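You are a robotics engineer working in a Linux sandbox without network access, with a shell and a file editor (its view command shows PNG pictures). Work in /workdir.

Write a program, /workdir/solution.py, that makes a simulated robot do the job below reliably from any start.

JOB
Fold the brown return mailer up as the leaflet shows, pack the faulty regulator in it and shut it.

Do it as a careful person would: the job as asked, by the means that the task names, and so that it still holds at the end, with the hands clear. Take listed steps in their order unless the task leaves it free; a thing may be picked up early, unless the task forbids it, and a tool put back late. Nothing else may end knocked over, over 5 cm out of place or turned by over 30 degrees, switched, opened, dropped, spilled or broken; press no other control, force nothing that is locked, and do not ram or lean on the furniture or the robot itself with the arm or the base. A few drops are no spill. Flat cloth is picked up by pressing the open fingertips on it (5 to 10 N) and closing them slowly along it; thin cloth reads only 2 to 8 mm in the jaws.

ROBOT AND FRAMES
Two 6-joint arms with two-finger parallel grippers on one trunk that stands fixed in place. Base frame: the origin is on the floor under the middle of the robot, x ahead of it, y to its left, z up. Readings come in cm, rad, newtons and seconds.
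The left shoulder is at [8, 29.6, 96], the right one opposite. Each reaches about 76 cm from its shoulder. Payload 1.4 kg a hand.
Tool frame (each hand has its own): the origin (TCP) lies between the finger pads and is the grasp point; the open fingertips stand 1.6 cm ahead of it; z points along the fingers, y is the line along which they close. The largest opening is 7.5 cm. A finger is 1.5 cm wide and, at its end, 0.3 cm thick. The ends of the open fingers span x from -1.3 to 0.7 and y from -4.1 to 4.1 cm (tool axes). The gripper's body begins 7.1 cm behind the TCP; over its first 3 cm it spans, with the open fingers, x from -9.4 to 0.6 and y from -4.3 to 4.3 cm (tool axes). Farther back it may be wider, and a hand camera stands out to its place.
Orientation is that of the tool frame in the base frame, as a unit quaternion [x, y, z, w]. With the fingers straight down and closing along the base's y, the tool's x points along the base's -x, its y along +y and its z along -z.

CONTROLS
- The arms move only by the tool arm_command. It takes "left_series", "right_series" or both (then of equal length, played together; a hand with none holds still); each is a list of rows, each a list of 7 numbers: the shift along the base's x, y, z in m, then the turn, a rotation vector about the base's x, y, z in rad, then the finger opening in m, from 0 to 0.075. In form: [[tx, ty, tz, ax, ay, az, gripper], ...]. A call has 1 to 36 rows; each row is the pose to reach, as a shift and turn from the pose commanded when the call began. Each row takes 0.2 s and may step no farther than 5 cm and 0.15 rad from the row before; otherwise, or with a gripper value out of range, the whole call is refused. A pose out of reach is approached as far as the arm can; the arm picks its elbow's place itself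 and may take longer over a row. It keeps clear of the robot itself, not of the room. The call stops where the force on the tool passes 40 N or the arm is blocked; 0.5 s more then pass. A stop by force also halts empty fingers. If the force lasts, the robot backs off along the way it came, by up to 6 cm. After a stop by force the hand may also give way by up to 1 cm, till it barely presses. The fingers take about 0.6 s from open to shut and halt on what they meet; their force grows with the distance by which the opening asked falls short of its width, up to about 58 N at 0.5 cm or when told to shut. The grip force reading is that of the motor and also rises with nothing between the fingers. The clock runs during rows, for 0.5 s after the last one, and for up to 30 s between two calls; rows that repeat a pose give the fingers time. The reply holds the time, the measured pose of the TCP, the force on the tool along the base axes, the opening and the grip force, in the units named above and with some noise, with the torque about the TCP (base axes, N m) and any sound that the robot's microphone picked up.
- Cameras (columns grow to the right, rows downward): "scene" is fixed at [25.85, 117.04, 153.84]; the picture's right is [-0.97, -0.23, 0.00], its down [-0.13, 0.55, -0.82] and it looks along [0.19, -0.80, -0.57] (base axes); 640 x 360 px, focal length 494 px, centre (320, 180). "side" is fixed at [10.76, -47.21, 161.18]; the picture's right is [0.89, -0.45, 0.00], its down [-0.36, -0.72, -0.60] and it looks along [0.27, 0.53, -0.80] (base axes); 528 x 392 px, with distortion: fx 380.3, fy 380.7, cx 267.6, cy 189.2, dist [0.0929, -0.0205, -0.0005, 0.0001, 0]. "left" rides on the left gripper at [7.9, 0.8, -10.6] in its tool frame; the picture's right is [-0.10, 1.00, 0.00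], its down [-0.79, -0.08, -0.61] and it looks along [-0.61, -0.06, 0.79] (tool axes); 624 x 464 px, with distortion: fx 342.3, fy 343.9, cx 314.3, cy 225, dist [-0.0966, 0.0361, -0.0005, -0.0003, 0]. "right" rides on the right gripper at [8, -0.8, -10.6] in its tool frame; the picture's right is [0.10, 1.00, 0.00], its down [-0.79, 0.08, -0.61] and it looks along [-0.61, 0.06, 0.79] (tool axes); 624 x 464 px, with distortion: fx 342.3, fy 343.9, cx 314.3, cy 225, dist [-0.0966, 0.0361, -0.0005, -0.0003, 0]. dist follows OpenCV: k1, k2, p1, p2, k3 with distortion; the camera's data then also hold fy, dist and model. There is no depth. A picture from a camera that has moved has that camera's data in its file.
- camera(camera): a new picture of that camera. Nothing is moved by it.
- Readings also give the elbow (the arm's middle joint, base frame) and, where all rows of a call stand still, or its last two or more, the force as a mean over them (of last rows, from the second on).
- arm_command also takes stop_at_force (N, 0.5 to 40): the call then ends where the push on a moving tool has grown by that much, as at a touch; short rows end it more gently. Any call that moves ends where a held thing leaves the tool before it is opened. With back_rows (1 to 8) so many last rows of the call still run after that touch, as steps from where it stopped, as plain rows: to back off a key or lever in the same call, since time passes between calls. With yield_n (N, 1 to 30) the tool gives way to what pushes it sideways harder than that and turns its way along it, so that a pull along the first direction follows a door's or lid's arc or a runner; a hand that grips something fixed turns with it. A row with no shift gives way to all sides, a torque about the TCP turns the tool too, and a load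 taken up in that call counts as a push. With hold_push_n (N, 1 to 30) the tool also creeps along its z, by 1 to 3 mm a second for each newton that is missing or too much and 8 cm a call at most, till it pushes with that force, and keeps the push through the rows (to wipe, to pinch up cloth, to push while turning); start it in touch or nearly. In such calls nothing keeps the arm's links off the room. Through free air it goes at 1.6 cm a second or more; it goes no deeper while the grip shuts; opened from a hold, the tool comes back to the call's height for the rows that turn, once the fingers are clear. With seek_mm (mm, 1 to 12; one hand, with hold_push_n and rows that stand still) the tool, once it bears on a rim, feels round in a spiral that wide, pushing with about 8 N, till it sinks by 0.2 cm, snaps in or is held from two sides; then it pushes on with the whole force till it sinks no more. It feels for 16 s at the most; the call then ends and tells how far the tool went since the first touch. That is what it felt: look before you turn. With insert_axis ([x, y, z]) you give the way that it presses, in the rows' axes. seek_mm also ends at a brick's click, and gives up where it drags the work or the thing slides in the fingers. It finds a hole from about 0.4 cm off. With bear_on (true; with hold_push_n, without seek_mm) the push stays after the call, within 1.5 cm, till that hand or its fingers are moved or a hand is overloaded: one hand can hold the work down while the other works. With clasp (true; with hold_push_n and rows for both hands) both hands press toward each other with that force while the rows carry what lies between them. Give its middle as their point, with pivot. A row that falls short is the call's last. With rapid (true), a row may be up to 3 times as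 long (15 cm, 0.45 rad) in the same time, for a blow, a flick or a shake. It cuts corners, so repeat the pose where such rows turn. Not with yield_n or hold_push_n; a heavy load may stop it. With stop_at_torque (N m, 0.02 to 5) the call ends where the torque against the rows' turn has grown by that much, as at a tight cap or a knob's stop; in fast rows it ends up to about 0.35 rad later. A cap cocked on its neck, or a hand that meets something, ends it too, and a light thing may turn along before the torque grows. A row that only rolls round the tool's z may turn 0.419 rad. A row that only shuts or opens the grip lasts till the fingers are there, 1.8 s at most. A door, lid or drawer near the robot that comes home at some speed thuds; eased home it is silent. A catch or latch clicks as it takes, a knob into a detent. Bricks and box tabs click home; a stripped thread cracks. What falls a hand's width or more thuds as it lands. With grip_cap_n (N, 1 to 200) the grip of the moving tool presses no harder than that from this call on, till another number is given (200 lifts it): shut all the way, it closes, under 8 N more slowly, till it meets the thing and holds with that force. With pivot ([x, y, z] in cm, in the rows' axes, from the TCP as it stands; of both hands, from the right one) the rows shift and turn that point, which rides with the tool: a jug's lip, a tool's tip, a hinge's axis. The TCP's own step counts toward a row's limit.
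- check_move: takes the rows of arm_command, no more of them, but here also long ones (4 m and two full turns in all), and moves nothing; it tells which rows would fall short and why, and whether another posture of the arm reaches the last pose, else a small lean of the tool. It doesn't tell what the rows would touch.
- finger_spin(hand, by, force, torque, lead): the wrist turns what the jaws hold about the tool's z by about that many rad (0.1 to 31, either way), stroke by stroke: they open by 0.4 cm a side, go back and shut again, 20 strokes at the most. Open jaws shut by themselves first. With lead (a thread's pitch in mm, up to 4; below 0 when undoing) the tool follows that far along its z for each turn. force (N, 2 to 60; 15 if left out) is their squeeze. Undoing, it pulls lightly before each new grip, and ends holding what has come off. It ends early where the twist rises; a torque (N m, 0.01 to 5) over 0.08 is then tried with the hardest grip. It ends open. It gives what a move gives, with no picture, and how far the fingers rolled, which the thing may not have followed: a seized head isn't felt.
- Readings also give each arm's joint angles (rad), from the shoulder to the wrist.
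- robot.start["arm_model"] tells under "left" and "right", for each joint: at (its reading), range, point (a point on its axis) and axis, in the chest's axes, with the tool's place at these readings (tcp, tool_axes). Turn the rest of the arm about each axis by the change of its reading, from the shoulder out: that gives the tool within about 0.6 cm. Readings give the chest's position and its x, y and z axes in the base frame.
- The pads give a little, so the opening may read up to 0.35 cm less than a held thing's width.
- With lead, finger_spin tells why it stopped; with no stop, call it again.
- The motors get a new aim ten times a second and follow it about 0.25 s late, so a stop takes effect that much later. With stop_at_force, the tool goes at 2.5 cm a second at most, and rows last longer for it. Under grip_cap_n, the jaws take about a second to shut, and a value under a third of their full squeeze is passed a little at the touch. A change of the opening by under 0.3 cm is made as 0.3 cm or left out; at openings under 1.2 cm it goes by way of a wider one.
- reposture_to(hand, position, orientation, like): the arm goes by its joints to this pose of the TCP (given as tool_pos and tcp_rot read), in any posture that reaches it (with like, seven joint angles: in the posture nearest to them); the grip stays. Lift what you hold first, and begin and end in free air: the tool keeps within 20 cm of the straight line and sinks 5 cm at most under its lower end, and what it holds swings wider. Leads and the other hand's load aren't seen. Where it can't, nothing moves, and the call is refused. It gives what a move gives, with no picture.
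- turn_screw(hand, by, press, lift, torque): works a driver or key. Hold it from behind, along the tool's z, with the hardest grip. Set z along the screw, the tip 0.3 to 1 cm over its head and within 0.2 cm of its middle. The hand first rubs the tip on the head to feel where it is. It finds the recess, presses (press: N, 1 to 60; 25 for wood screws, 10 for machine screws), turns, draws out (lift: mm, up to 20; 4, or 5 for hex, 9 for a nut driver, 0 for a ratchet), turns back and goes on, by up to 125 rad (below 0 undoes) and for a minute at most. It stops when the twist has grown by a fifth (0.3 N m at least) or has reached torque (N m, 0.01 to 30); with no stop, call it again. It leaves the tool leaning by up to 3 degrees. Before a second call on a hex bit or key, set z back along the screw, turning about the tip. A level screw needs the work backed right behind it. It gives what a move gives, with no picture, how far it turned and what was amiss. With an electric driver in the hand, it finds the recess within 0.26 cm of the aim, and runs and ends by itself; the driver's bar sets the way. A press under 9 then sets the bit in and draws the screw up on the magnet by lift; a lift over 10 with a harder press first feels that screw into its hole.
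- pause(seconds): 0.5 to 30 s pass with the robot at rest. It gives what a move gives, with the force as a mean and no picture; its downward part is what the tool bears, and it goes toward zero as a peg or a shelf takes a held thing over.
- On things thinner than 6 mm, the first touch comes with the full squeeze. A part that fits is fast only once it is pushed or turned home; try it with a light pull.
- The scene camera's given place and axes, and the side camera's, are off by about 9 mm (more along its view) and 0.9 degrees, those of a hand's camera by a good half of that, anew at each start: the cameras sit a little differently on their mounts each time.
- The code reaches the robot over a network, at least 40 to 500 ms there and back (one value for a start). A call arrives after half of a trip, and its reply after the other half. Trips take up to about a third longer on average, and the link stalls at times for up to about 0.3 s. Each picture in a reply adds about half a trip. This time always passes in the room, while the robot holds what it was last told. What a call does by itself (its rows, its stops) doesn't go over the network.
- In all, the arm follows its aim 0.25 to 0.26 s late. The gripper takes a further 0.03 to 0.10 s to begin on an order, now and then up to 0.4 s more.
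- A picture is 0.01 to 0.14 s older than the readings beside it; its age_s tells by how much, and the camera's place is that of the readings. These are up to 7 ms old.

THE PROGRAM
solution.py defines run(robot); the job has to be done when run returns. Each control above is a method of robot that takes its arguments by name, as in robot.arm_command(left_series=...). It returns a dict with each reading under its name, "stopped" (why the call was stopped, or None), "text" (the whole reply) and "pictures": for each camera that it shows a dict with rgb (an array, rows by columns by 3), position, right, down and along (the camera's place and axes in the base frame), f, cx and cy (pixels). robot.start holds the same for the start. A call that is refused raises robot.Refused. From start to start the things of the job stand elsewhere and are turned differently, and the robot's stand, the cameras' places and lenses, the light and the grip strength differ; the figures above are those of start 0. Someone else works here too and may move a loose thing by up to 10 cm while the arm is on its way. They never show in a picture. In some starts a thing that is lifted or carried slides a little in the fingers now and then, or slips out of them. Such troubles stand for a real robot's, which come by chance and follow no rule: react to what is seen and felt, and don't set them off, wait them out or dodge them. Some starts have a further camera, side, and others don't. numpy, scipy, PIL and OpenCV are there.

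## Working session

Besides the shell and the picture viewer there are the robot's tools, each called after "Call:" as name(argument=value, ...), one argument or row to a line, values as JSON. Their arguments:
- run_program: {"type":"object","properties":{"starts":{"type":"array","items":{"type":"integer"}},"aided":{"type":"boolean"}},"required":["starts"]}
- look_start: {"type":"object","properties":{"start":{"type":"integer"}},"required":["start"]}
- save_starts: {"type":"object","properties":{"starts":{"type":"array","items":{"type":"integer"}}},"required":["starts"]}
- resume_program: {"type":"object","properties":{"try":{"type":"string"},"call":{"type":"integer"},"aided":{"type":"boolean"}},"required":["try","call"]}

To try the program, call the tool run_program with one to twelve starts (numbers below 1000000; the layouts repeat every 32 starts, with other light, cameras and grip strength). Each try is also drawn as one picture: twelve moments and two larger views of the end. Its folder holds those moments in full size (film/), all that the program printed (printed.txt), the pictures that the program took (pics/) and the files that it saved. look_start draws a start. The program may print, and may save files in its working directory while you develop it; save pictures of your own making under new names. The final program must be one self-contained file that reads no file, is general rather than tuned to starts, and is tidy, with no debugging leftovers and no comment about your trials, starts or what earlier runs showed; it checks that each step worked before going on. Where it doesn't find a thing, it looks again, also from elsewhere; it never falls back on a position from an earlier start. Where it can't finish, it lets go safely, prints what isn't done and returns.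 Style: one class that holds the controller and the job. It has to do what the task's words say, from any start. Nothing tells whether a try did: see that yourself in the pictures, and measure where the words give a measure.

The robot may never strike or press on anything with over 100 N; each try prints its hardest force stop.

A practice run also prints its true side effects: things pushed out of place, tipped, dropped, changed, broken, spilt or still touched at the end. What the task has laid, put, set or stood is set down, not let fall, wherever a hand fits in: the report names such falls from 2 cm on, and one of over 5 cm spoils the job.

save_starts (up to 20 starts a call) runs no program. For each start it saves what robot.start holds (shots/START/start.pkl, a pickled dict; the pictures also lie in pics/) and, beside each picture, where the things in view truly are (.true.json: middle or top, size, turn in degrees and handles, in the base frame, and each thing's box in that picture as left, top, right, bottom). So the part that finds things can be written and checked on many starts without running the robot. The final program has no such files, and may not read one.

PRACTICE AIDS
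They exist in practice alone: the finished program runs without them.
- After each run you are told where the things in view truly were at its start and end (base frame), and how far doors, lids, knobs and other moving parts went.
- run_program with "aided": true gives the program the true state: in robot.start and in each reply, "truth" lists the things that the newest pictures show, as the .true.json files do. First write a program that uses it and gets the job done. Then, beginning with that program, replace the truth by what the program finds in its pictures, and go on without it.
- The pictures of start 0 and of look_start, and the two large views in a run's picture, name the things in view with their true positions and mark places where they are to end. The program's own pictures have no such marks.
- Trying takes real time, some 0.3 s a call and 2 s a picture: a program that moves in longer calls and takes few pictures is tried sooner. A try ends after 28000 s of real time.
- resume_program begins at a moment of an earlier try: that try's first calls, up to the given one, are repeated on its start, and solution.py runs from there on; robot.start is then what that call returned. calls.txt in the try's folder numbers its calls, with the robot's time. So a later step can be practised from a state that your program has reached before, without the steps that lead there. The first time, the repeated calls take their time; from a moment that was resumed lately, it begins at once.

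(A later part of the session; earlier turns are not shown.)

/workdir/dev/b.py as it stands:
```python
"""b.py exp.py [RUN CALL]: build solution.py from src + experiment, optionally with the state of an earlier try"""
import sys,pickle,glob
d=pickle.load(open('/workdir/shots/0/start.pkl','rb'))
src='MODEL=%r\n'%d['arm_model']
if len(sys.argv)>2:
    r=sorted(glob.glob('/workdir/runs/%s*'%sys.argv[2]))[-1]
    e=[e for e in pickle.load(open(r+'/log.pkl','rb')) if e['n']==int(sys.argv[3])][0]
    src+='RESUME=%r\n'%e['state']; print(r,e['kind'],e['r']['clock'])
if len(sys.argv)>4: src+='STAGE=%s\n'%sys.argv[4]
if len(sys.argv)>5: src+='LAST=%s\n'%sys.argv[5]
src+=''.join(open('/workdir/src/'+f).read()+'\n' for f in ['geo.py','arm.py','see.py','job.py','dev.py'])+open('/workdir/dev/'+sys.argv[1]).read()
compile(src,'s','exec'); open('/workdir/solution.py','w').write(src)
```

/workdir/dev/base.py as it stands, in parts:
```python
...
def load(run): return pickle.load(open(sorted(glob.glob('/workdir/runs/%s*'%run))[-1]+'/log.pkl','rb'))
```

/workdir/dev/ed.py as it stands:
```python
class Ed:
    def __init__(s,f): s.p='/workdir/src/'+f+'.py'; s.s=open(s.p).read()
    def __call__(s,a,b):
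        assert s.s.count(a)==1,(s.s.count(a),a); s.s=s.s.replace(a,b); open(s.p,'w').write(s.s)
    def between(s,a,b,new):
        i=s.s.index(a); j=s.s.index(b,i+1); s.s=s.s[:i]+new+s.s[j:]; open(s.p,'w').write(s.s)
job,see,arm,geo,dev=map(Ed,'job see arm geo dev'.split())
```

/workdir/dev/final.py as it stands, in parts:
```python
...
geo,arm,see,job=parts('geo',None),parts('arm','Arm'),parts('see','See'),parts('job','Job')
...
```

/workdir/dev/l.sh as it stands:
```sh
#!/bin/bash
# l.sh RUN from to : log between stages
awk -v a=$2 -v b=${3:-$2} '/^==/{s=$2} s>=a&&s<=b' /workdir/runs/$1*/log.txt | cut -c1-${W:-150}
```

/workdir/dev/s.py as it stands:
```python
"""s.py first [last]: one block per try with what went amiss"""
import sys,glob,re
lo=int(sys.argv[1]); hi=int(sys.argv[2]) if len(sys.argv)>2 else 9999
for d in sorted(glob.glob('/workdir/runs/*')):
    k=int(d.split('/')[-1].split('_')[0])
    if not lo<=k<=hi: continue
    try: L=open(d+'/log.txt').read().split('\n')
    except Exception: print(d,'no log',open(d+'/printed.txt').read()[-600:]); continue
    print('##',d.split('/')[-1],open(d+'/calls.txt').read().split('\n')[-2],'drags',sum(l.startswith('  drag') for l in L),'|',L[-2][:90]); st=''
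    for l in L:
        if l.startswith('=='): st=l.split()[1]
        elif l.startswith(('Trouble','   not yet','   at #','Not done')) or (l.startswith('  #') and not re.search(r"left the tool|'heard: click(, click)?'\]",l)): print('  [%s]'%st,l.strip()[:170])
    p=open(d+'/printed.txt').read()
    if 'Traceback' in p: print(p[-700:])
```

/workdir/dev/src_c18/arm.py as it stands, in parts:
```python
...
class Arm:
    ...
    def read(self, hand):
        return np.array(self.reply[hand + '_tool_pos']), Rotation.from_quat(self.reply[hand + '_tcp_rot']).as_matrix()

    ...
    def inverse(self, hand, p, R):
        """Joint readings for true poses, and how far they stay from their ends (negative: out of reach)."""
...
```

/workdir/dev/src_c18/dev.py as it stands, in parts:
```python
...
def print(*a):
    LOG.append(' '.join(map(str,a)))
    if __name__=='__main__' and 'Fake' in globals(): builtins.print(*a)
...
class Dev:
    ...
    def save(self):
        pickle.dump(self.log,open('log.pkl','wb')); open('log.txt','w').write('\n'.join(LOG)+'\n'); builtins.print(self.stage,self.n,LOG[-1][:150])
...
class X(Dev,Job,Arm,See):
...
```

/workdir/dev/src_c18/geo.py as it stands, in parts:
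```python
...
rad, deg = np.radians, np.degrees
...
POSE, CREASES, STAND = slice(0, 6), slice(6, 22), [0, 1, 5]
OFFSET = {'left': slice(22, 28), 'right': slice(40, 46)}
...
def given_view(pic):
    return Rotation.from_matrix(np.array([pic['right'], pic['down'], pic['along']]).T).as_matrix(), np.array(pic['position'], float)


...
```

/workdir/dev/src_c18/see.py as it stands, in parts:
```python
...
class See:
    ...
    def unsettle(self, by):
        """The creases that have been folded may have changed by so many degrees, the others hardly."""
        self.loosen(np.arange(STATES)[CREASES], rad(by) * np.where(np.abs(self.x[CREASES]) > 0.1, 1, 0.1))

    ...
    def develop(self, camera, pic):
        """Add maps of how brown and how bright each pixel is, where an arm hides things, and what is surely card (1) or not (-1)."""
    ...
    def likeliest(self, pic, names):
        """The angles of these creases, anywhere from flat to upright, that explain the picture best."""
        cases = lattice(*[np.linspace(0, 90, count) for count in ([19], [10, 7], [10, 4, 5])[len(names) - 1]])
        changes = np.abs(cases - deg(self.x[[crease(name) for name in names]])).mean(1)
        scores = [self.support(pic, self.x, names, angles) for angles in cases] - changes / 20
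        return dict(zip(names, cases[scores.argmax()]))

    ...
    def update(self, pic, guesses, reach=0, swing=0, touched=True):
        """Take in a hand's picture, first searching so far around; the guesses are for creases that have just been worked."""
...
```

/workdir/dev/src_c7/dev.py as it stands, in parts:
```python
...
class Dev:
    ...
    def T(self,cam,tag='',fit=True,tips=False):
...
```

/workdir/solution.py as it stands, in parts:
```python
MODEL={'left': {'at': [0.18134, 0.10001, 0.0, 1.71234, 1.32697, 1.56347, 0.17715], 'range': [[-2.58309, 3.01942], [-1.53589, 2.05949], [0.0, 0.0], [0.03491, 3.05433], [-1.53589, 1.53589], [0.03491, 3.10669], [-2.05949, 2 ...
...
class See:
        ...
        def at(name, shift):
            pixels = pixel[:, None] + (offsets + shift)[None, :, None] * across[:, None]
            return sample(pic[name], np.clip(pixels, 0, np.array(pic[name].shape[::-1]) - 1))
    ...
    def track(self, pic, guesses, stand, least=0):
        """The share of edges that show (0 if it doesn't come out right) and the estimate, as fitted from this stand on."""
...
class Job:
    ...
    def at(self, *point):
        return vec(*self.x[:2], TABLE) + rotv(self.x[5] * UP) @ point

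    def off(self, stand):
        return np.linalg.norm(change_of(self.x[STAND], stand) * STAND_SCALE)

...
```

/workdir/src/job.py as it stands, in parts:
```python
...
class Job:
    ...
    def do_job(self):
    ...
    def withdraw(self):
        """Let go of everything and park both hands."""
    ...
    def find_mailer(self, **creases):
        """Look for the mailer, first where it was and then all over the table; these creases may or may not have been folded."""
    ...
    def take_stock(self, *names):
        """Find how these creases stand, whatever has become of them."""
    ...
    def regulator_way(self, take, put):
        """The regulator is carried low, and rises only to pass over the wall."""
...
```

```bash
cd /workdir; W=170 bash dev/l.sh 157_start176 14 15 | head -40; cat > dev/calls.py <<'E'
import pickle,sys
L=pickle.load(open('/workdir/runs/%s/log.pkl'%sys.argv[1],'rb'))
for e in L:
    if int(sys.argv[2])<=e['n']<=int(sys.argv[3]): print(e['n'],e['kind'],e['r']['clock'],'>'.join(s for s in e['stack'][::-1] if s not in('<lambda>','achieve','call','go','move'))[-70:],e['r']['right_tool_pos'])
E
python3 dev/calls.py 157_start176 300 335
```

```text
== 14 packing the regulator 300
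#304 r (43.3 12.2 -84) err(0.4 -0.7 -1.8) topL 91 innerL 88 | front=89 882/102 86%254 s3 
#308 r (43.4 12.1 -84) err(0.5 -0.8 -1.6)  |  751/87 89%368 s4 f0.59
#314 reg [  50.12  -17.62 -149.28] [1.29 2.06] ([50.9, -16.2, 76.0], 31.0, 0)
   label [ 50.14 -17.36  -2.66] [ 50.12 -17.62  -2.61]
   plan right None tilt 4 margin 0.82 gap -0.2 7 9
   grip 5.08
#328 reg [43.19 12.04 95.56] [1.31 2.1 ] ([42.6, 13.1, 75.9], 97.0, 0)
#331 r (42.9 11.8 -86) err(0.7 -0.9 -1.4)  |  702/93 91%339 s18 f0.50
== 15 folding the crease "tuck" 331
#335 l (42.8 11.9 -86) err(0.6 -0.8 -2.1)  |  645/85 85%211 s3 
   pinch 0.22
#340 r (42.8 11.7 -86) err(0.8 -1.0 -1.6)  |  532/93 86%265 s3 f0.47
#343 r (42.7 11.9 -86) err(0.7 -0.8 -1.7)  |  0/2 82%44 s1 
   pinch 0.22
#352 r (42.7 12.1 -86) err(0.7 -0.6 -1.8)  | lid=0 tuck=69 347/61 95%223 s1 f0.46
300 move 832.6 lock_side>press_ridge>lift_off [37.68, 8.51, 77.9]
301 move 835.1 pack>withdraw>park>travel [37.68, 8.52, 77.9]
302 move 838.0 pack>withdraw>release [38.12, 3.85, 84.22]
303 move 839.4 pack>withdraw>release>look>picture>wait [38.12, 3.85, 84.22]
304 pic 839.4 pack>withdraw>release>look>picture [38.12, 3.85, 84.22]
305 move 844.5 pack>withdraw>park>travel [30.16, -42.04, 96.95]
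306 move 848.9 pack>overview>look_from_afar>travel [37.72, 6.11, 96.43]
307 move 850.3 pack>overview>look_from_afar>picture>wait [37.69, 6.14, 96.43]
308 pic 850.3 pack>overview>look_from_afar>picture [37.69, 6.14, 96.43]
309 move 853.2 pack>find_regulator>look_from_afar>travel [43.35, -18.31, 98.42]
310 move 854.6 pack>find_regulator>look_from_afar>picture>wait [43.35, -18.34, 98.42]
311 pic 854.6 pack>find_regulator>look_from_afar>picture [43.35, -18.34, 98.42]
312 move 856.8 pack>find_regulator>look_from_afar>travel [49.83, -16.4, 87.5]
313 move 858.2 pack>find_regulator>look_from_afar>picture>wait [49.88, -16.39, 87.49]
314 pic 858.2 pack>find_regulator>look_from_afar>picture [49.88, -16.39, 87.49]
315 move 861.2 pack>carry_regulator>travel [44.61, -17.01, 83.42]
316 move 862.6 pack>carry_regulator>picture>wait [44.58, -17.01, 83.4]
317 pic 862.6 do_job>pack>carry_regulator>picture [44.58, -17.01, 83.4]
318 move 865.5 pack>carry_regulator [49.51, -16.43, 77.39]
319 move 867.4 pack>carry_regulator [49.61, -16.43, 77.39]
320 move 875.1 pack>carry_regulator [41.92, 12.38, 78.88]
321 move 877.1 pack>carry_regulator [42.14, 12.79, 77.49]
322 move 879.7 pack>carry_regulator [41.27, 12.69, 83.59]
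323 move 882.5 pack>find_regulator>look_from_afar>travel [36.19, 5.67, 97.62]
324 move 883.9 pack>find_regulator>look_from_afar>picture>wait [36.19, 5.68, 97.64]
325 pic 883.9 pack>find_regulator>look_from_afar>picture [36.19, 5.68, 97.64]
326 move 886.2 pack>find_regulator>look_from_afar>travel [37.2, 10.4, 91.28]
327 move 887.5 pack>find_regulator>look_from_afar>picture>wait [37.19, 10.42, 91.23]
328 pic 887.5 pack>find_regulator>look_from_afar>picture [37.19, 10.42, 91.23]
329 move 889.8 pack>overview>look_from_afar>travel [38.01, 6.12, 96.08]
330 move 891.1 pack>overview>look_from_afar>picture>wait [38.02, 6.11, 96.06]
331 pic 891.1 pack>overview>look_from_afar>picture [38.02, 6.11, 96.06]
332 move 896.0 fold_tuck>hold_front>park>travel [30.04, -42.17, 96.97]
333 move 900.7 fold_tuck>hold_front>approach>travel [30.03, -42.17, 96.97]
334 move 902.0 fold_tuck>hold_front>approach>look>picture>wait [30.04, -42.17, 96.97]
335 pic 902.0 fold_tuck>hold_front>approach>look>picture [30.04, -42.17, 96.97]
```

```bash
cd /workdir; cat > dev/lowcarry.py <<'E'
Dev.PEEK=False
def way(self,take,put):
    global CARRY_HEIGHT
    CARRY_HEIGHT=5 if self.attempt==0 else 9
    w=Job.regulator_way(self,take,put); CARRY_HEIGHT=9
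    return w
X.regulator_way=way
def run(robot):
    c=X(robot)
    try: c.do_job()
    except SystemExit: pass
    finally: c.save()
E
python3 dev/b.py lowcarry.py 157_start176 300 14
```

```text
/workdir/runs/157_start176 move 832.6
```

Call:
resume_program(
  try="157_start176",
  call=300,
  aided=true,
)

```text
start 176: the program ran to its end; ended at 1257 s after 157 calls; force stops 0; side effects: none; picture: runs/158_start176/film.png
truly, at the start (base frame, cm): brown return mailer middle [53.6, 27.3, 74.1], turned 164.0 degrees; faulty regulator middle [50.9, -16.2, 76.0], turned 31.0 degrees; brown return mailer inside top [53.5, 26.9, 74.3], turned 164.0 degrees; brown return mailer right inner wall middle [36.3, 32.2, 74.1], turned to 0.0 degrees (shut 90.0, open 0.0); brown return mailer right wall top middle [39.1, 31.4, 74.1], turned to 0.0 degrees (shut 90.0, open 0.0); brown return mailer right back ear middle [40.3, 22.5, 74.1], turned to 0.0 degrees (shut 90.0, open 0.0); brown return mailer right outer wall middle [42.0, 30.6, 74.1], turned to -0.0 degrees (shut 90.0, open 0.0); brown return mailer right lid wing middle [39.4, 14.1, 74.1], turned to 0.0 degrees (shut 90.0, open 0.0); brown return mailer right front ear middle [44.7, 38.3, 74.1], turned to -0.0 degrees (shut 90.0, open 0.0); brown return mailer back wall middle [51.3, 19.3, 74.1], turned to -0.0 degrees (shut 90.0, open 0.0); brown return mailer lid middle [49.1, 11.5, 74.1], turned to -0.0 degrees (shut 90.0, open 0.0); brown return mailer front wall middle [55.8, 35.3, 74.1], turned to 0.0 degrees (shut 90.0, open 0.0); brown return mailer tuck flap middle [47.0, 4.0, 74.1], turned to -0.0 degrees (shut 90.0, open 0.0); brown return mailer left back ear middle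 [62.4, 16.4, 74.1], turned to 0.0 degrees (shut 90.0, open 0.0); brown return mailer left lid wing middle [58.9, 8.7, 74.1], turned to 0.0 degrees (shut 90.0, open 0.0); brown return mailer left outer wall middle [65.1, 24.1, 74.1], turned to -0.0 degrees (shut 90.0, open 0.0)
truly, at the end (base frame, cm): brown return mailer middle [40.5, 11.5, 74.1], turned -86.0 degrees; faulty regulator middle [41.5, 12.2, 75.9], turned 94.0 degrees; brown return mailer inside top [40.9, 11.5, 74.3], turned -86.0 degrees; brown return mailer left wall top middle [39.8, 20.5, 79.5], turned to 90.4 degrees (shut 90.0, open 0.0); brown return mailer left front ear middle [36.6, 20.3, 76.7], turned to 89.5 degrees (shut 90.0, open 0.0); brown return mailer left outer wall middle [39.7, 20.8, 76.8], turned to 89.5 degrees (shut 90.0, open 0.0); brown return mailer left inner wall middle [39.8, 20.1, 76.8], turned to 88.8 degrees (shut 90.0, open 0.0); brown return mailer left lid wing middle [39.8, 19.6, 77.3], turned to 94.3 degrees (shut 90.0, open 0.0); brown return mailer left back ear middle [42.9, 20.7, 76.6], turned to 89.5 degrees (shut 90.0, open 0.0); regulator tray middle [50.5, -16.4, 74.7], turned 31.0 degrees; brown return mailer lid middle [40.5, 11.5, 79.2], turned to 91.0 degrees (shut 90.0, open 0.0); brown return mailer front wall middle [34.8, 11.1, 76.8], turned to 89.1 degrees (shut 90.0, open 0.0); brown return mailer tuck flap middle [35.1, 11.1, 76.7], turned to 88.5 degrees (shut 90.0, open 0.0); brown return mailer back wall middle [46.0, 11.9, 76.8], turned to 91.4 degrees (shut 90.0, open 0.0)
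truly, parts that move: brown return mailer right inner wall turns from 90 (shut) to 0 (open) degrees: 0 at the start, 0 to 105.4 on the way, 86.5 at the end; brown return mailer right wall top turns from 90 (shut) to 0 (open) degrees: 0 at the start, -0.2 to 99.3 on the way, 92.7 at the end; brown return mailer right back ear turns from 90 (shut) to 0 (open) degrees: 0 at the start, -52.4 to 145.9 on the way, 89.5 at the end; brown return mailer right outer wall turns from 90 (shut) to 0 (open) degrees: -0 at the start, -0.4 to 90.5 on the way, 89.5 at the end; brown return mailer right lid wing turns from 90 (shut) to 0 (open) degrees: 0 at the start, 0 to 155.6 on the way, 92.7 at the end; brown return mailer right front ear turns from 90 (shut) to 0 (open) degrees: -0 at the start, -0 to 148.7 on the way, 89.5 at the end; brown return mailer back wall turns from 90 (shut) to 0 (open) degrees: -0 at the start, -0.1 to 152.8 on the way, 91.4 at the end; brown return mailer lid turns from 90 (shut) to 0 (open) degrees: -0 at the start, -10.9 to 91 on the way, 91 at the end
20 457 The regulator is packed and the mailer is shut.
```

```bash
cd /workdir; W=170 bash dev/l.sh 158_start176 14 20 | head -70
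```

```text
== 14 packing the regulator 300
#304 r (43.3 12.1 -84) err(0.5 -0.8 -1.8) topL 91 innerL 88 | front=89 frontearL!(90)=96 888/98 83%276 s6 
#308 r (43.4 12.1 -84) err(0.6 -0.8 -1.6)  | frontearL!(90)=97 761/99 87%388 s5 f0.59
#314 reg [  50.1   -17.6  -149.78] [1.28 2.05] ([50.9, -16.2, 76.0], 31.0, 0)
   label [ 50.18 -17.34  -2.66] [ 50.1  -17.6   -2.61]
   grip 5.08
#328 reg [42.8  11.59 97.22] [1.28 2.04] ([42.4, 12.7, 75.6], 98.0, 0)
#331 r (43.4 12.1 -84) err(0.6 -15.8 12.8)  | innerL!(88)=95 frontearL!(90)=97 119/765 11%419 s10 f0.15
Trouble while packing the regulator: the mailer is not as expected
   at #331 pack>overview
#335 l (43.4 12.1 -84) err(0.6 -15.8 12.8)  | frontearL!(90)=97 258/982 1%408 s1 f0.07
#339 r (43.7 27.0 -98) err(0.9 -0.9 -1.9)  | outerL!(90)=97 frontearL!(90)=98 156/72 82%328 s263 f0.54
#343 r (43.6 27.0 -98) err(0.8 -0.9 -1.9)  | outerL!(90)=97 frontearL!(90)=97 435/64 83%416 s2 f0.46
#349 reg [42.54 11.54 96.5 ] [1.24 2.04] ([42.4, 12.7, 75.6], 98.0, 0)
   label [42.59 11.41  1.63] [42.54 11.54  1.68]
   plan right None tilt 8 margin 0.13 gap -0.4 5 7
   grip 5.04
#363 reg [43.79 28.22 79.29] [1.37 2.26] ([43.1, 28.8, 75.9], 82.0, 0)
#366 r (43.0 27.5 -99) err(1.0 -0.9 -1.7)  | frontearL!(90)=97 401/62 84%364 s16 f0.44
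== 15 folding the crease "tuck" 366
   plan left floor tilt 20 margin 0.10 gap 7.0 2 25
#370 l (42.9 28.0 -100) err(0.9 -0.4 -2.2)  | frontearL!(90)=97 1100/87 88%204 s13 
   plan left floor tilt 24 margin 0.12 gap 7.1 23 25
   pinch 0.22
#375 r (41.6 10.7 -84) err(0.6 -0.9 -1.5)  | frontearL!(90)=97 412/35 87%209 s5 f0.37
#378 r (41.6 10.9 -84) err(0.6 -0.7 -1.6)  | frontearL!(90)=97 0/0 82%43 s1 
   pinch 0.22
#386 r (41.6 11.0 -84) err(0.5 -0.6 -1.7)  | lid=2 tuck=67 frontearL!(90)=97 339/45 94%185 s2 f0.37
== 16 folding the crease "wingR" 386
#389 r (41.7 10.9 -84) err(0.6 -0.7 -1.4)  | frontearL!(90)=97 183/7 87%188 s5 
   pinch 0.22
#395 r (42.1 10.9 -84) err(1.0 -0.7 -1.8) wingR 41 | lid=2 topL!(91)=80 innerL!(89)=98 frontearL!(90)=96 wingR=40 254/47 90%214 s14 
== 17 folding the crease "wingR" 395
#398 r (41.9 10.7 -84) err(0.8 -0.9 -1.9)  | topL!(91)=80 innerL!(89)=98 frontearL!(90)=96 158/4 74%90 s3 
#404 r (41.9 11.1 -84) err(0.8 -0.5 -1.6)  | lid=0 topL!(91)=79 innerL!(89)=99 frontearL!(90)=96 wingR=93 299/61 86%309 s7 f0.34
== 18 folding the crease "wingL" 404
#407 l (41.9 10.9 -83) err(0.8 -0.7 -1.4) tuck 70 wingR 93 | front=90 frontearL!(90)=96 1087/232 76%284 s12 
#411 r (41.6 10.8 -84) err(0.5 -0.8 -1.9)  | frontearL!(90)=96 835/98 80%207 s5 
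   pinch 0.22
#416 l (41.7 11.2 -84) err(0.6 -0.4 -2.1)  | frontearL!(90)=96 396/52 81%251 s5 f0.36
#419 l (41.7 11.3 -84) err(0.6 -0.3 -1.1)  | frontearL!(90)=96 190/21 82%260 s3 
   pinch 0.22
#425 l (41.9 11.0 -83) err(0.8 -0.6 -1.4) wingL 40 | lid=2 wingL=43 frontearL!(90)=96 252/3 76%242 s5 
== 19 folding the crease "wingL" 425
#428 l (41.8 11.0 -83) err(0.7 -0.6 -1.1)  | frontearL!(90)=96 259/23 86%181 s2 
#434 l (41.8 10.9 -84) err(0.7 -0.7 -1.2) back 91 | lid=0 wingL=95 frontearL!(90)=96 307/20 79%308 s3 f0.41
== 20 shutting the lid 434
#438 r (41.7 11.0 -84) err(0.6 -0.6 -1.7) wingL 94 | front=89 frontearL!(90)=96 771/114 86%268 s6 
   plan right back tilt 8 margin 0.13 gap -0.2 2 6
#442 r (41.7 11.0 -84) err(0.6 -0.6 -1.7)  |  394/9 96%118 s5 
   plan right back tilt 8 margin 0.12 gap -0.2 2 6
#446 l (41.6 11.0 -84) err(0.6 -0.6 -1.4)  |  244/39 92%63 s2 
#456 l (41.2 11.1 -87) err(0.7 -0.4 -1.2) lid 91 tuck 88 | lid=90 tuck=86 frontearL!(90)=98 440/39 92%314 s3 f0.83
The regulator is packed and the mailer is shut.
```

```bash
cd /workdir; cat > dev/stock.py <<'E'
Dev.PEEK=False
def run(robot):
    c=X(robot); c.attempt=1; c.before=c.x.copy()
    try:
        for cre in (dict(tuck=58),dict(wingR=25),dict(wingL=83),dict(lid=55,tuck=60)):
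            print('==',cre)
            try:
                c.withdraw(); c.unsettle(6); c.find_mailer(**cre); c.take_stock(*cre)
            except c.troubles as h: print('Trouble',h)
    finally: c.save()
E
python3 dev/b.py stock.py 158_start176 366; sed -n 150,215p src/see.py | grep -n "def search" -A26; grep -n "def overlap" -A14 src/see.py
```

```text
/workdir/runs/158_start176 pic 956.3
145:    def overlap(self, pic, x):
146-        """How many of the picture's cells agree with this estimate as to where card is, and how many don't."""
147-        view, card = self.view(pic, x)[0], pic['card'][4::8, 4::8].ravel()
148-        sure = (card > 0.5) | (card < -0.95)
149-        covered = np.isfinite(cast(panel_frames(x), view[1], rays_of(pic, view, pic['pixels'])[sure]).min(1, initial=np.inf))
150-        return (covered & (card[sure] > 0)).sum(), (covered != (card[sure] > 0)).sum()
151-
152-    def edge_model(self, pic, view, frames, x):
153-        """The edges that should show: panel, point on the blank, way across in the picture, and what lies either side."""
154-        count = len(RIM_PANEL)
155-        panel, fold, face = np.tile(RIM_PANEL, 2), np.tile(RIM_FOLD, 2), np.repeat([1., -1.], count)
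156-        local, outward = np.tile(RIM_POINT, (2, 1)) + face[:, None] * UP * CARD / 2, np.tile(RIM_NORMAL, (2, 1))
157-        point, out = carry(frames, panel, local), carry(frames, panel, outward, False)
158-        normal = frames[0][panel, :, 2] * face[:, None]
159-        sight = unit(view[1] - point)
```

Call:
resume_program(
  try="158_start176",
  call=366,
  aided=true,
)

```text
start 176: the program ran to its end; ended at 1018 s after 32 calls; force stops 0; side effects: none; picture: runs/159_start176/film.png
truly, at the start (base frame, cm): brown return mailer middle [53.6, 27.3, 74.1], turned 164.0 degrees; faulty regulator middle [50.9, -16.2, 76.0], turned 31.0 degrees; brown return mailer inside top [53.5, 26.9, 74.3], turned 164.0 degrees; brown return mailer right inner wall middle [36.3, 32.2, 74.1], turned to 0.0 degrees (shut 90.0, open 0.0); brown return mailer right wall top middle [39.1, 31.4, 74.1], turned to 0.0 degrees (shut 90.0, open 0.0); brown return mailer right back ear middle [40.3, 22.5, 74.1], turned to 0.0 degrees (shut 90.0, open 0.0); brown return mailer right outer wall middle [42.0, 30.6, 74.1], turned to -0.0 degrees (shut 90.0, open 0.0); brown return mailer right lid wing middle [39.4, 14.1, 74.1], turned to 0.0 degrees (shut 90.0, open 0.0); brown return mailer right front ear middle [44.7, 38.3, 74.1], turned to -0.0 degrees (shut 90.0, open 0.0); brown return mailer back wall middle [51.3, 19.3, 74.1], turned to -0.0 degrees (shut 90.0, open 0.0); brown return mailer lid middle [49.1, 11.5, 74.1], turned to -0.0 degrees (shut 90.0, open 0.0); brown return mailer front wall middle [55.8, 35.3, 74.1], turned to 0.0 degrees (shut 90.0, open 0.0); brown return mailer tuck flap middle [47.0, 4.0, 74.1], turned to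 -0.0 degrees (shut 90.0, open 0.0); brown return mailer left back ear middle [62.4, 16.4, 74.1], turned to 0.0 degrees (shut 90.0, open 0.0); brown return mailer left lid wing middle [58.9, 8.7, 74.1], turned to 0.0 degrees (shut 90.0, open 0.0); brown return mailer left outer wall middle [65.1, 24.1, 74.1], turned to -0.0 degrees (shut 90.0, open 0.0)
truly, at the end (base frame, cm): brown return mailer middle [41.9, 28.4, 74.1], turned -96.0 degrees; faulty regulator middle [43.3, 28.8, 75.9], turned 83.0 degrees; brown return mailer inside top [42.3, 28.4, 74.3], turned -96.0 degrees; brown return mailer tuck flap middle [47.4, 27.9, 92.6], turned to 22.5 degrees (shut 90.0, open 0.0); brown return mailer lid middle [47.9, 27.8, 84.9], turned to -2.0 degrees (shut 90.0, open 0.0); brown return mailer right lid wing middle [46.9, 17.8, 85.1], turned to 0.1 degrees (shut 90.0, open 0.0); brown return mailer left lid wing middle [48.9, 37.9, 85.1], turned to 0.6 degrees (shut 90.0, open 0.0); brown return mailer right wall top middle [41.0, 19.5, 79.4], turned to 93.0 degrees (shut 90.0, open 0.0); brown return mailer left wall top middle [42.8, 37.4, 79.4], turned to 90.7 degrees (shut 90.0, open 0.0); brown return mailer front wall middle [36.2, 29.0, 76.8], turned to 89.1 degrees (shut 90.0, open 0.0); brown return mailer right inner wall middle [41.1, 19.8, 76.8], turned to 86.2 degrees (shut 90.0, open 0.0); brown return mailer right outer wall middle [41.0, 19.1, 76.8], turned to 89.5 degrees (shut 90.0, open 0.0); brown return mailer back wall middle [47.6, 27.9, 76.8], turned to 89.0 degrees (shut 90.0, open 0.0); brown return mailer left inner wall middle [42.8, 37.0, 76.8], turned to 88.5 degrees (shut 90.0, open 0.0); brown return mailer left outer wall middle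 [42.8, 37.7, 76.8], turned to 89.5 degrees (shut 90.0, open 0.0); regulator tray middle [50.5, -16.4, 74.7], turned 31.0 degrees
truly, parts that move: brown return mailer right inner wall turns from 90 (shut) to 0 (open) degrees: 0 at the start, 0 to 86.2 on the way, 86.2 at the end; brown return mailer right wall top turns from 90 (shut) to 0 (open) degrees: 0 at the start, 0 to 93.2 on the way, 93 at the end; brown return mailer right back ear turns from 90 (shut) to 0 (open) degrees: 0 at the start, 0 to 0 on the way, 0 at the end; brown return mailer right outer wall turns from 90 (shut) to 0 (open) degrees: -0 at the start, -0 to 89.5 on the way, 89.5 at the end; brown return mailer right lid wing turns from 90 (shut) to 0 (open) degrees: 0 at the start, 0 to 0.1 on the way, 0.1 at the end; brown return mailer right front ear turns from 90 (shut) to 0 (open) degrees: -0 at the start, -0 to -0 on the way, -0 at the end; brown return mailer back wall turns from 90 (shut) to 0 (open) degrees: -0 at the start, -0 to 89.6 on the way, 89 at the end; brown return mailer lid turns from 90 (shut) to 0 (open) degrees: -0 at the start, -2.1 to 0.3 on the way, -2 at the end
14 398 #398 l (43.0 27.8 -98) err(1.1 -0.6 -1.8)  | lid=-3 tuck=24 topL!(91)=73 innerL!(88)=101 frontearL!(90)=96 602/9 94%234 s2 f0.46
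```

```bash
cd /workdir; cut -c1-170 runs/159_start176/log.txt
```

```text
== {'tuck': 58}
#370 l (42.9 27.8 -98) err(1.0 -0.6 -2.2)  | tuck=22 topL!(91)=82 702/25 89%420 s6 f0.61
#374 l (43.1 28.0 -98) err(1.2 -0.4 -2.1)  | tuck=22 topL!(91)=80 417/1 92%210 s1 f0.46
== {'wingR': 25}
#378 l (42.9 27.9 -98) err(1.0 -0.5 -1.8)  | topL!(91)=79 backearL!(90)=81 wingR=2 680/32 86%434 s2 f0.69
#382 r (43.0 27.7 -97) err(1.1 -0.7 -1.8)  | topL!(91)=78 frontearL!(90)=96 backearL!(90)=80 wingR=-1 245/69 90%364 s4 f0.72
== {'wingL': 83}
#386 l (42.8 27.9 -98) err(0.9 -0.5 -1.9)  | topL!(91)=79 innerL!(88)=100 wingL=-0 frontearL!(90)=100 696/26 88%429 s3 f0.68
#390 l (42.8 27.6 -97) err(0.9 -0.8 -1.6)  | topL!(91)=77 innerL!(88)=103 wingL=0 frontearL!(90)=100 backearL!(90)=83 725/9 91%245 s1 f0.64
== {'lid': 55, 'tuck': 60}
#394 l (42.8 27.9 -98) err(0.9 -0.5 -1.9)  | lid=-3 tuck=23 topL!(91)=76 innerL!(88)=103 frontearL!(90)=96 694/32 88%423 s2 f0.77
#398 l (43.0 27.8 -98) err(1.1 -0.6 -1.8)  | lid=-3 tuck=24 topL!(91)=73 innerL!(88)=101 frontearL!(90)=96 602/9 94%234 s2 f0.46
```

```bash
cd /workdir; grep -n "def develop" -A32 src/see.py; grep -n "def view" -A16 src/see.py; grep -n "def search" -A28 src/see.py; cat runs/151_start176/pics/389_left.json | head -c 700; cat > /tmp/m2.py <<'E'
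from PIL import Image
import pickle
L=pickle.load(open('/workdir/runs/159_start176/log.pkl','rb'))
a=Image.fromarray([e for e in L if e['n']==374][0]['pic']['rgb'])
b=Image.open('/workdir/runs/151_start176/pics/389_left.png').convert('RGB')
im=Image.new('RGB',(1248,464)); im.paste(a,(0,0)); im.paste(b,(624,0)); im.save('/tmp/m2.png')
E
python3 /tmp/m2.py
```

```text
99:    def develop(self, camera, pic):
100-        """Add maps of how brown and how bright each pixel is, where an arm hides things, and what is surely card (1) or not (-1)."""
101-        pic = dict(pic, camera=camera)
102-        height, width = pic['rgb'].shape[:2]
103-        smooth = cv2.GaussianBlur(pic['rgb'].astype(np.float32), (0, 0), 0.7) + 6
104-        brown, bright = np.log(smooth[..., 0] / smooth[..., 2]), np.log(smooth.mean(2))
105-        view, pixels = self.view(pic)[0], lattice(np.arange(4, height, 8), np.arange(4, width, 8))[:, ::-1]
106-        rays = rays_of(pic, view, pixels)
107-        bare = self.bare_table(view, rays)
108-        bright -= np.percentile(bright, 85)
109-        table = bare & (bright[4::8, 4::8].ravel() > -0.6)
110-        if camera in HANDS:
111-            table &= ~self.on_gripper(camera, view, rays)
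112-        brown -= self.table_tint(camera, brown[4::8, 4::8].ravel()[table])
113-        hidden = ((bright < -0.2) & (brown < -0.14)) | ((bright < -0.72) & (brown < 0.18)) | (bright < -1.45)
114-        hidden = cv2.dilate(cv2.morphologyEx(hidden.astype(np.uint8), cv2.MORPH_OPEN, np.ones((7, 7), np.uint8)), np.ones((5, 5), np.uint8))
115-        for hand in HANDS:
116-            centres, radii = self.balls(hand, self.joints(hand)[None] + self.x[OFFSET[hand]], 0)
117-            for centre, radius in zip(centres[0, -6:], radii[-6:]):
118-                depth = (centre - view[1]) @ view[0][:, 2]
119-                if hand != camera and depth > 8:
120-                    cv2.circle(hidden, np.round(project(pic, view, centre)).astype(int), int(radius * pic['f'] / depth), 1, -1)
121-        bare = cv2.resize(bare.reshape(-1, len(range(4, width, 8))).astype(np.float32), (width, height))
122-        card = np.minimum(np.clip((brown - 0.19) / 0.1, -1, 1), bare) * (1 - hidden)
123-        return dict(pic, brown=brown, bright=bright, hidden=hidden.astype(np.float32), card=card, pixels=pixels)
124-
125-    def search(self, pic, middle, reach, swing):
126-        """The stand near this one at which the mailer's outline best parts card from table, and the share of it that does."""
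127-        view, x = self.view(pic)[0], self.x.copy()
128-        for step, turn, gap in ((2, 8, 1.3), (0.5, 2, 0.6)):
129-            x[STAND] = middle
130-            frames = panel_frames(x)
131-            inside, outside = (carry(frames, RIM_PANEL, RIM_POINT + side * gap * RIM_NORMAL) for side in (-1, 1))
64:    def view(self, pic, x=None):
65-        """Turn and place of a picture's camera, and its shift and turn for each state."""
66-        hand, x, J = pic['camera'], self.x if x is None else x, np.zeros((6, STATES))
67-        if hand not in HANDS:
68-            return given_view(pic), J
69-        (R, t), (p0, R0), (p1, R1) = given_view(pic), self.read(hand), self.tool(hand, x)
70-        mount = x[MOUNT[hand]]
71-        t = p1 + R1 @ (R0.T @ (t - p0) + mount[:3])
72-        _, _, axes, points = self.forward(hand, self.joints(hand) + self.misreading(hand, x))
73-        J[:, OFFSET[hand]] = J[:, PLAY[hand]] = np.vstack([np.cross(axes, t - points).T, axes.T])
74-        J[:, MOUNT[hand]] = np.kron(np.eye(2), R1)
75-        return (R1 @ rotv(mount[3:]) @ R0.T @ R, t), J
76-
77-    def bare_table(self, view, rays):
78-        """Which rays meet the table where only the mailer can lie."""
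79-        spot = view[1][:2] + rays[:, :2] * (TABLE - view[1][2]) / np.minimum(rays[:, 2:], -1e-3)
80-        bare = (spot[:, 0] > self.edge + 1) & (spot[:, 0] < self.edge + 42) & (spot[:, 1] > -35) & (spot[:, 1] < 62)
125:    def search(self, pic, middle, reach, swing):
126-        """The stand near this one at which the mailer's outline best parts card from table, and the share of it that does."""
127-        view, x = self.view(pic)[0], self.x.copy()
128-        for step, turn, gap in ((2, 8, 1.3), (0.5, 2, 0.6)):
129-            x[STAND] = middle
130-            frames = panel_frames(x)
131-            inside, outside = (carry(frames, RIM_PANEL, RIM_POINT + side * gap * RIM_NORMAL) for side in (-1, 1))
132-            clear = np.flatnonzero(np.isinf(cast(frames, view[1], outside - view[1]).min(1)))[::3]
133-            probes = np.vstack([inside[clear], outside[clear]])
134-            flat = (probes[:, :2] - middle[:2]) @ rotv(middle[2] * UP)[:2, :2]
135-            changes = lattice(*(np.arange(-most, most + 0.01, by) for most, by in ((reach, step), (reach, step), (swing, turn))))
136-            stands, scores = middle + changes * (1, 1, rad(1)), []
137-            for some in np.array_split(stands, len(stands) // 2000 + 1):
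138-                points = np.dstack([stood(some, flat), np.tile(probes[:, 2], (len(some), 1))])
139-                scores.append(sample(pic['card'], project(pic, view, points)) @ np.repeat([0.5, -0.5], len(clear)) / len(clear))
140-            scores = np.concatenate(scores)
141-            best = (scores - 0.002 * np.linalg.norm(changes / (step, step, turn), axis=1)).argmax()
142-            middle, reach, swing = stands[best], 2, 8
143-        return middle, scores[best]
144-
145-    def overlap(self, pic, x):
146-        """How many of the picture's cells agree with this estimate as to where card is, and how many don't."""
147-        view, card = self.view(pic, x)[0], pic['card'][4::8, 4::8].ravel()
148-        sure = (card > 0.5) | (card < -0.95)
149-        covered = np.isfinite(cast(panel_frames(x), view[1], rays_of(pic, view, pic['pixels'])[sure]).min(1, initial=np.inf))
150-        return (covered & (card[sure] > 0)).sum(), (covered != (card[sure] > 0)).sum()
151-
152-    def edge_model(self, pic, view, frames, x):
153-        """The edges that should show: panel, point on the blank, way across in the picture, and what lies either side."""
{"position": [24.31, 29.54, 114.39], "right": [0.2194, 0.9737, 0.0603], "down": [0.4248, -0.151, 0.8926], "along": [0.8783, -0.1703, -0.4468], "f": 342.3, "cx": 314.3, "cy": 225.0, "fy": 343.9, "dist": [-0.0966, 0.0361, -0.0005, -0.0003, 0], "model": "radial", "age_s": 0.047}
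```

View /tmp/m2.png

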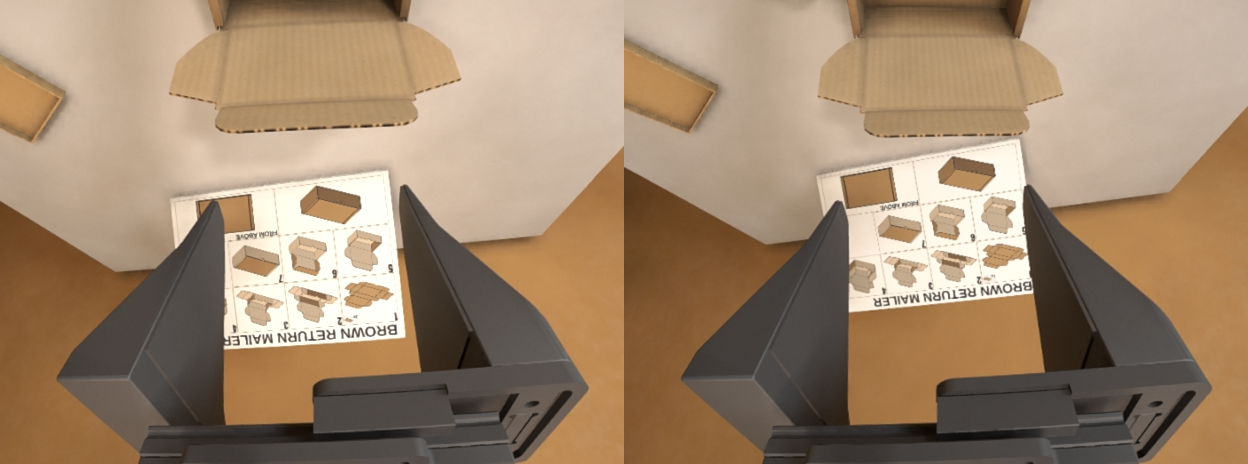

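```bash
cd /workdir; cat > /tmp/off.py <<'E'
import pickle,json,sys
from PIL import Image
src='MODEL=%r\n'%pickle.load(open('/workdir/shots/0/start.pkl','rb'))['arm_model']
src+=''.join(open('/workdir/src/'+f).read()+'\n' for f in ['geo.py','arm.py','see.py','job.py','dev.py'])
exec(src)
L=pickle.load(open('/workdir/runs/159_start176/log.pkl','rb')); e=[e for e in L if e['n']==374][0]
class R: start=dict(e['r'],arm_model=MODEL,pictures={}); Refused=RuntimeError
for n in ('389','397','406'):
  for mode in (0,1):
    c=X(R); c.__dict__.update(pickle.loads(e['state'])); c.reply=dict(e['r'])
    (R0,t0),(p,Rt)=given_view(e['pic']),c.read('left')
    pic=json.load(open(f'/workdir/runs/151_start176/pics/{n}_left.json')); pic['rgb']=np.array(Image.open(f'/workdir/runs/151_start176/pics/{n}_left.png').convert('RGB'))
    R1,t1=given_view(pic); Rn=R1@R0.T@Rt; pn=t1-R1@R0.T@(t0-p)
    c.reply['left_tool_pos']=pn.tolist(); c.reply['left_tcp_rot']=Rotation.from_matrix(Rn).as_quat().tolist()
    q=c.inverse('left',pn,Rn)[0]+c.x[OFFSET['left']]; c.reply['left_joint angles']=[q[0],q[1],0,*q[2:]]
    c.x[STAND]=45.5,27.3,rad(-105); c.before=c.x.copy(); pic=c.develop('left',pic)
    g=c.likeliest(pic,['tuck']); ok=c.update(pic,g,6,16) if mode==0 else c.update(pic,g)
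    builtins.print(n,mode,ok,g,c.seen,c.found,c.x[STAND]*(1,1,57.3),c.edge)
E
python3 /tmp/off.py
```

```text
389 0 False {'tuck': np.float64(25.0)} (np.int64(137), np.int64(2), np.float64(90.41666666666667), 233) (array([  45.5 ,   27.3 , -105.01]), np.float64(0.374758563332984)) [  45.5    27.3  -105.01] 31.0
389 1 True {'tuck': np.float64(25.0)} (np.int64(137), np.int64(2), np.float64(90.41666666666667), 233) None [  45.77   27.28 -104.91] 31.0
397 0 False {'tuck': np.float64(25.0)} (np.int64(97), np.int64(3), np.float64(89.40092165898618), 210) (array([  45.5 ,   27.3 , -105.01]), np.float64(0.36281041503017253)) [  45.5    27.3  -105.01] 31.0
397 1 True {'tuck': np.float64(25.0)} (np.int64(97), np.int64(3), np.float64(89.40092165898618), 210) None [  45.79   27.17 -105.09] 31.0
406 0 False {'tuck': np.float64(25.0)} (np.int64(81), np.int64(1), np.float64(88.18181818181819), 213) (array([  45.5 ,   27.3 , -105.01]), np.float64(0.3513428261089656)) [  45.5    27.3  -105.01] 31.0
406 1 True {'tuck': np.float64(25.0)} (np.int64(81), np.int64(1), np.float64(88.18181818181819), 213) None [  45.83   27.26 -104.9 ] 31.0
```

```bash
cd /workdir; cat > /tmp/e3.py <<'E'
exec(open('/workdir/dev/ed.py').read())
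see('''other = self.track(pic, guesses, stand, 150)''','''other = self.track(pic, guesses, stand, 150 if self.off(stand) > 2 else 30)''')
E
python3 /tmp/e3.py; python3 /tmp/off.py | cut -c1-30; python3 dev/final.py; cp solution.py dev/final_160.py; rm -rf dev/src_c19; cp -r src dev/src_c19; diff dev/final_151.py dev/final_160.py | head -120
```

```text
389 0 True {'tuck': np.float64
389 1 True {'tuck': np.float64
397 0 True {'tuck': np.float64
397 1 True {'tuck': np.float64
406 0 True {'tuck': np.float64
406 1 True {'tuck': np.float64
1751 lines; longest 140 over 140: 0 unused: ['run', '__init__']
302a303,304
> # The regulator clears a wall so even if it hangs low in the fingers.
> CARRY_HEIGHT = 9
499,501c501,503
<     def find_regulator(self):
<         """Look for the regulator, first where it was and then all over the table, and again from close above."""
<         for place in ([] if self.regulator is None else [self.regulator[:2]]) + list(SEARCH_PLACES):
---
>     def find_regulator(self, *likely):
>         """Look for the regulator, first at the likely places and then all over the table, and again from close above."""
>         for place in [*likely, *SEARCH_PLACES]:
986c988
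<             poses = [take, backed_off(take, 8), *self.placed([put, shifted(put, 0, -1, 6.5)])]
---
>             poses = [take, backed_off(take, 8), *self.placed([put, shifted(put, 0, -1, CARRY_HEIGHT)])]
993a996,1007
>     def regulator_way(self, take, put):
>         """The regulator is carried low, and rises only to pass over the wall."""
>         (x, y, _), over = self.regulator_in_mailer(), shifted(put, 0, -1, CARRY_HEIGHT)
>         if abs(x) < 9 and abs(y) < 5.6:
>             lift, across = 1, []
>         elif x < 17:
>             lift, across = CARRY_HEIGHT, [over]
>         else:
>             lift, across = 3, [shifted(put, 17, -1, 3.1), shifted(over, 17, 0, 0), over]
>         poses = [backed_off(take, 3), take, shifted(take, 0, 0, lift)._replace(opening=0)]
>         return poses + self.placed(across + [shifted(put, 0, 0, 2), put._replace(push=-4 * UP), shifted(put, 0, -1, 6.5)])
> 
997,999c1011,1018
<         self.find_regulator()
<         if self.packed():
<             return
---
>         self.find_regulator(self.regulator[:2], self.x[:2])
>         if not self.packed():
>             self.carry_regulator(hand)
>             self.find_regulator(self.x[:2])
>         del self.obstacles['regulator']
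>         self.overview(hand)
> 
>     def carry_regulator(self, hand):
1007c1026
<             self.find_regulator()
---
>             self.find_regulator(aimed)
1012,1017c1031
<         over = shifted(put, 0, -1, 6.5)
<         outside = [over._replace(place=vec(17, -1.3, height)) for height in (4.3, 7.7)] + [over]
<         inside = (np.abs(self.regulator_in_mailer()[:2]) < (9, 5.6)).all()
<         poses = [backed_off(take, 3), take, shifted(take, 0, 0, 1 if inside else 3)._replace(opening=0)]
<         poses += self.placed(([] if inside else outside) + [shifted(put, 0, 0, 2), put._replace(push=-4 * UP), over])
<         near, at, *way, laid, clear = self.plan(hand, poses, None, True)
---
>         near, at, *way, laid, clear = self.plan(hand, self.regulator_way(take, put), None, True)
1026,1028d1039
<         self.regulator = self.x[STAND]
<         self.find_regulator()
<         del self.obstacles['regulator']
1681c1692
<                 other = self.track(pic, guesses, stand, 150)
---
>                 other = self.track(pic, guesses, stand, 150 if self.off(stand) > 2 else 30)
```

```bash
cd /workdir; cat > /tmp/e4.py <<'E'
exec(open('/workdir/dev/ed.py').read())
job('''# The regulator clears a wall so even if it hangs low in the fingers.''','''# Carried so high, the regulator clears the wall even if it hangs low in the fingers.''')
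E
python3 /tmp/e4.py; python3 dev/final.py; cp solution.py dev/final_160.py; rm -rf dev/src_c19; cp -r src dev/src_c19
```

```text
1751 lines; longest 140 over 140: 0 unused: ['run', '__init__']
```

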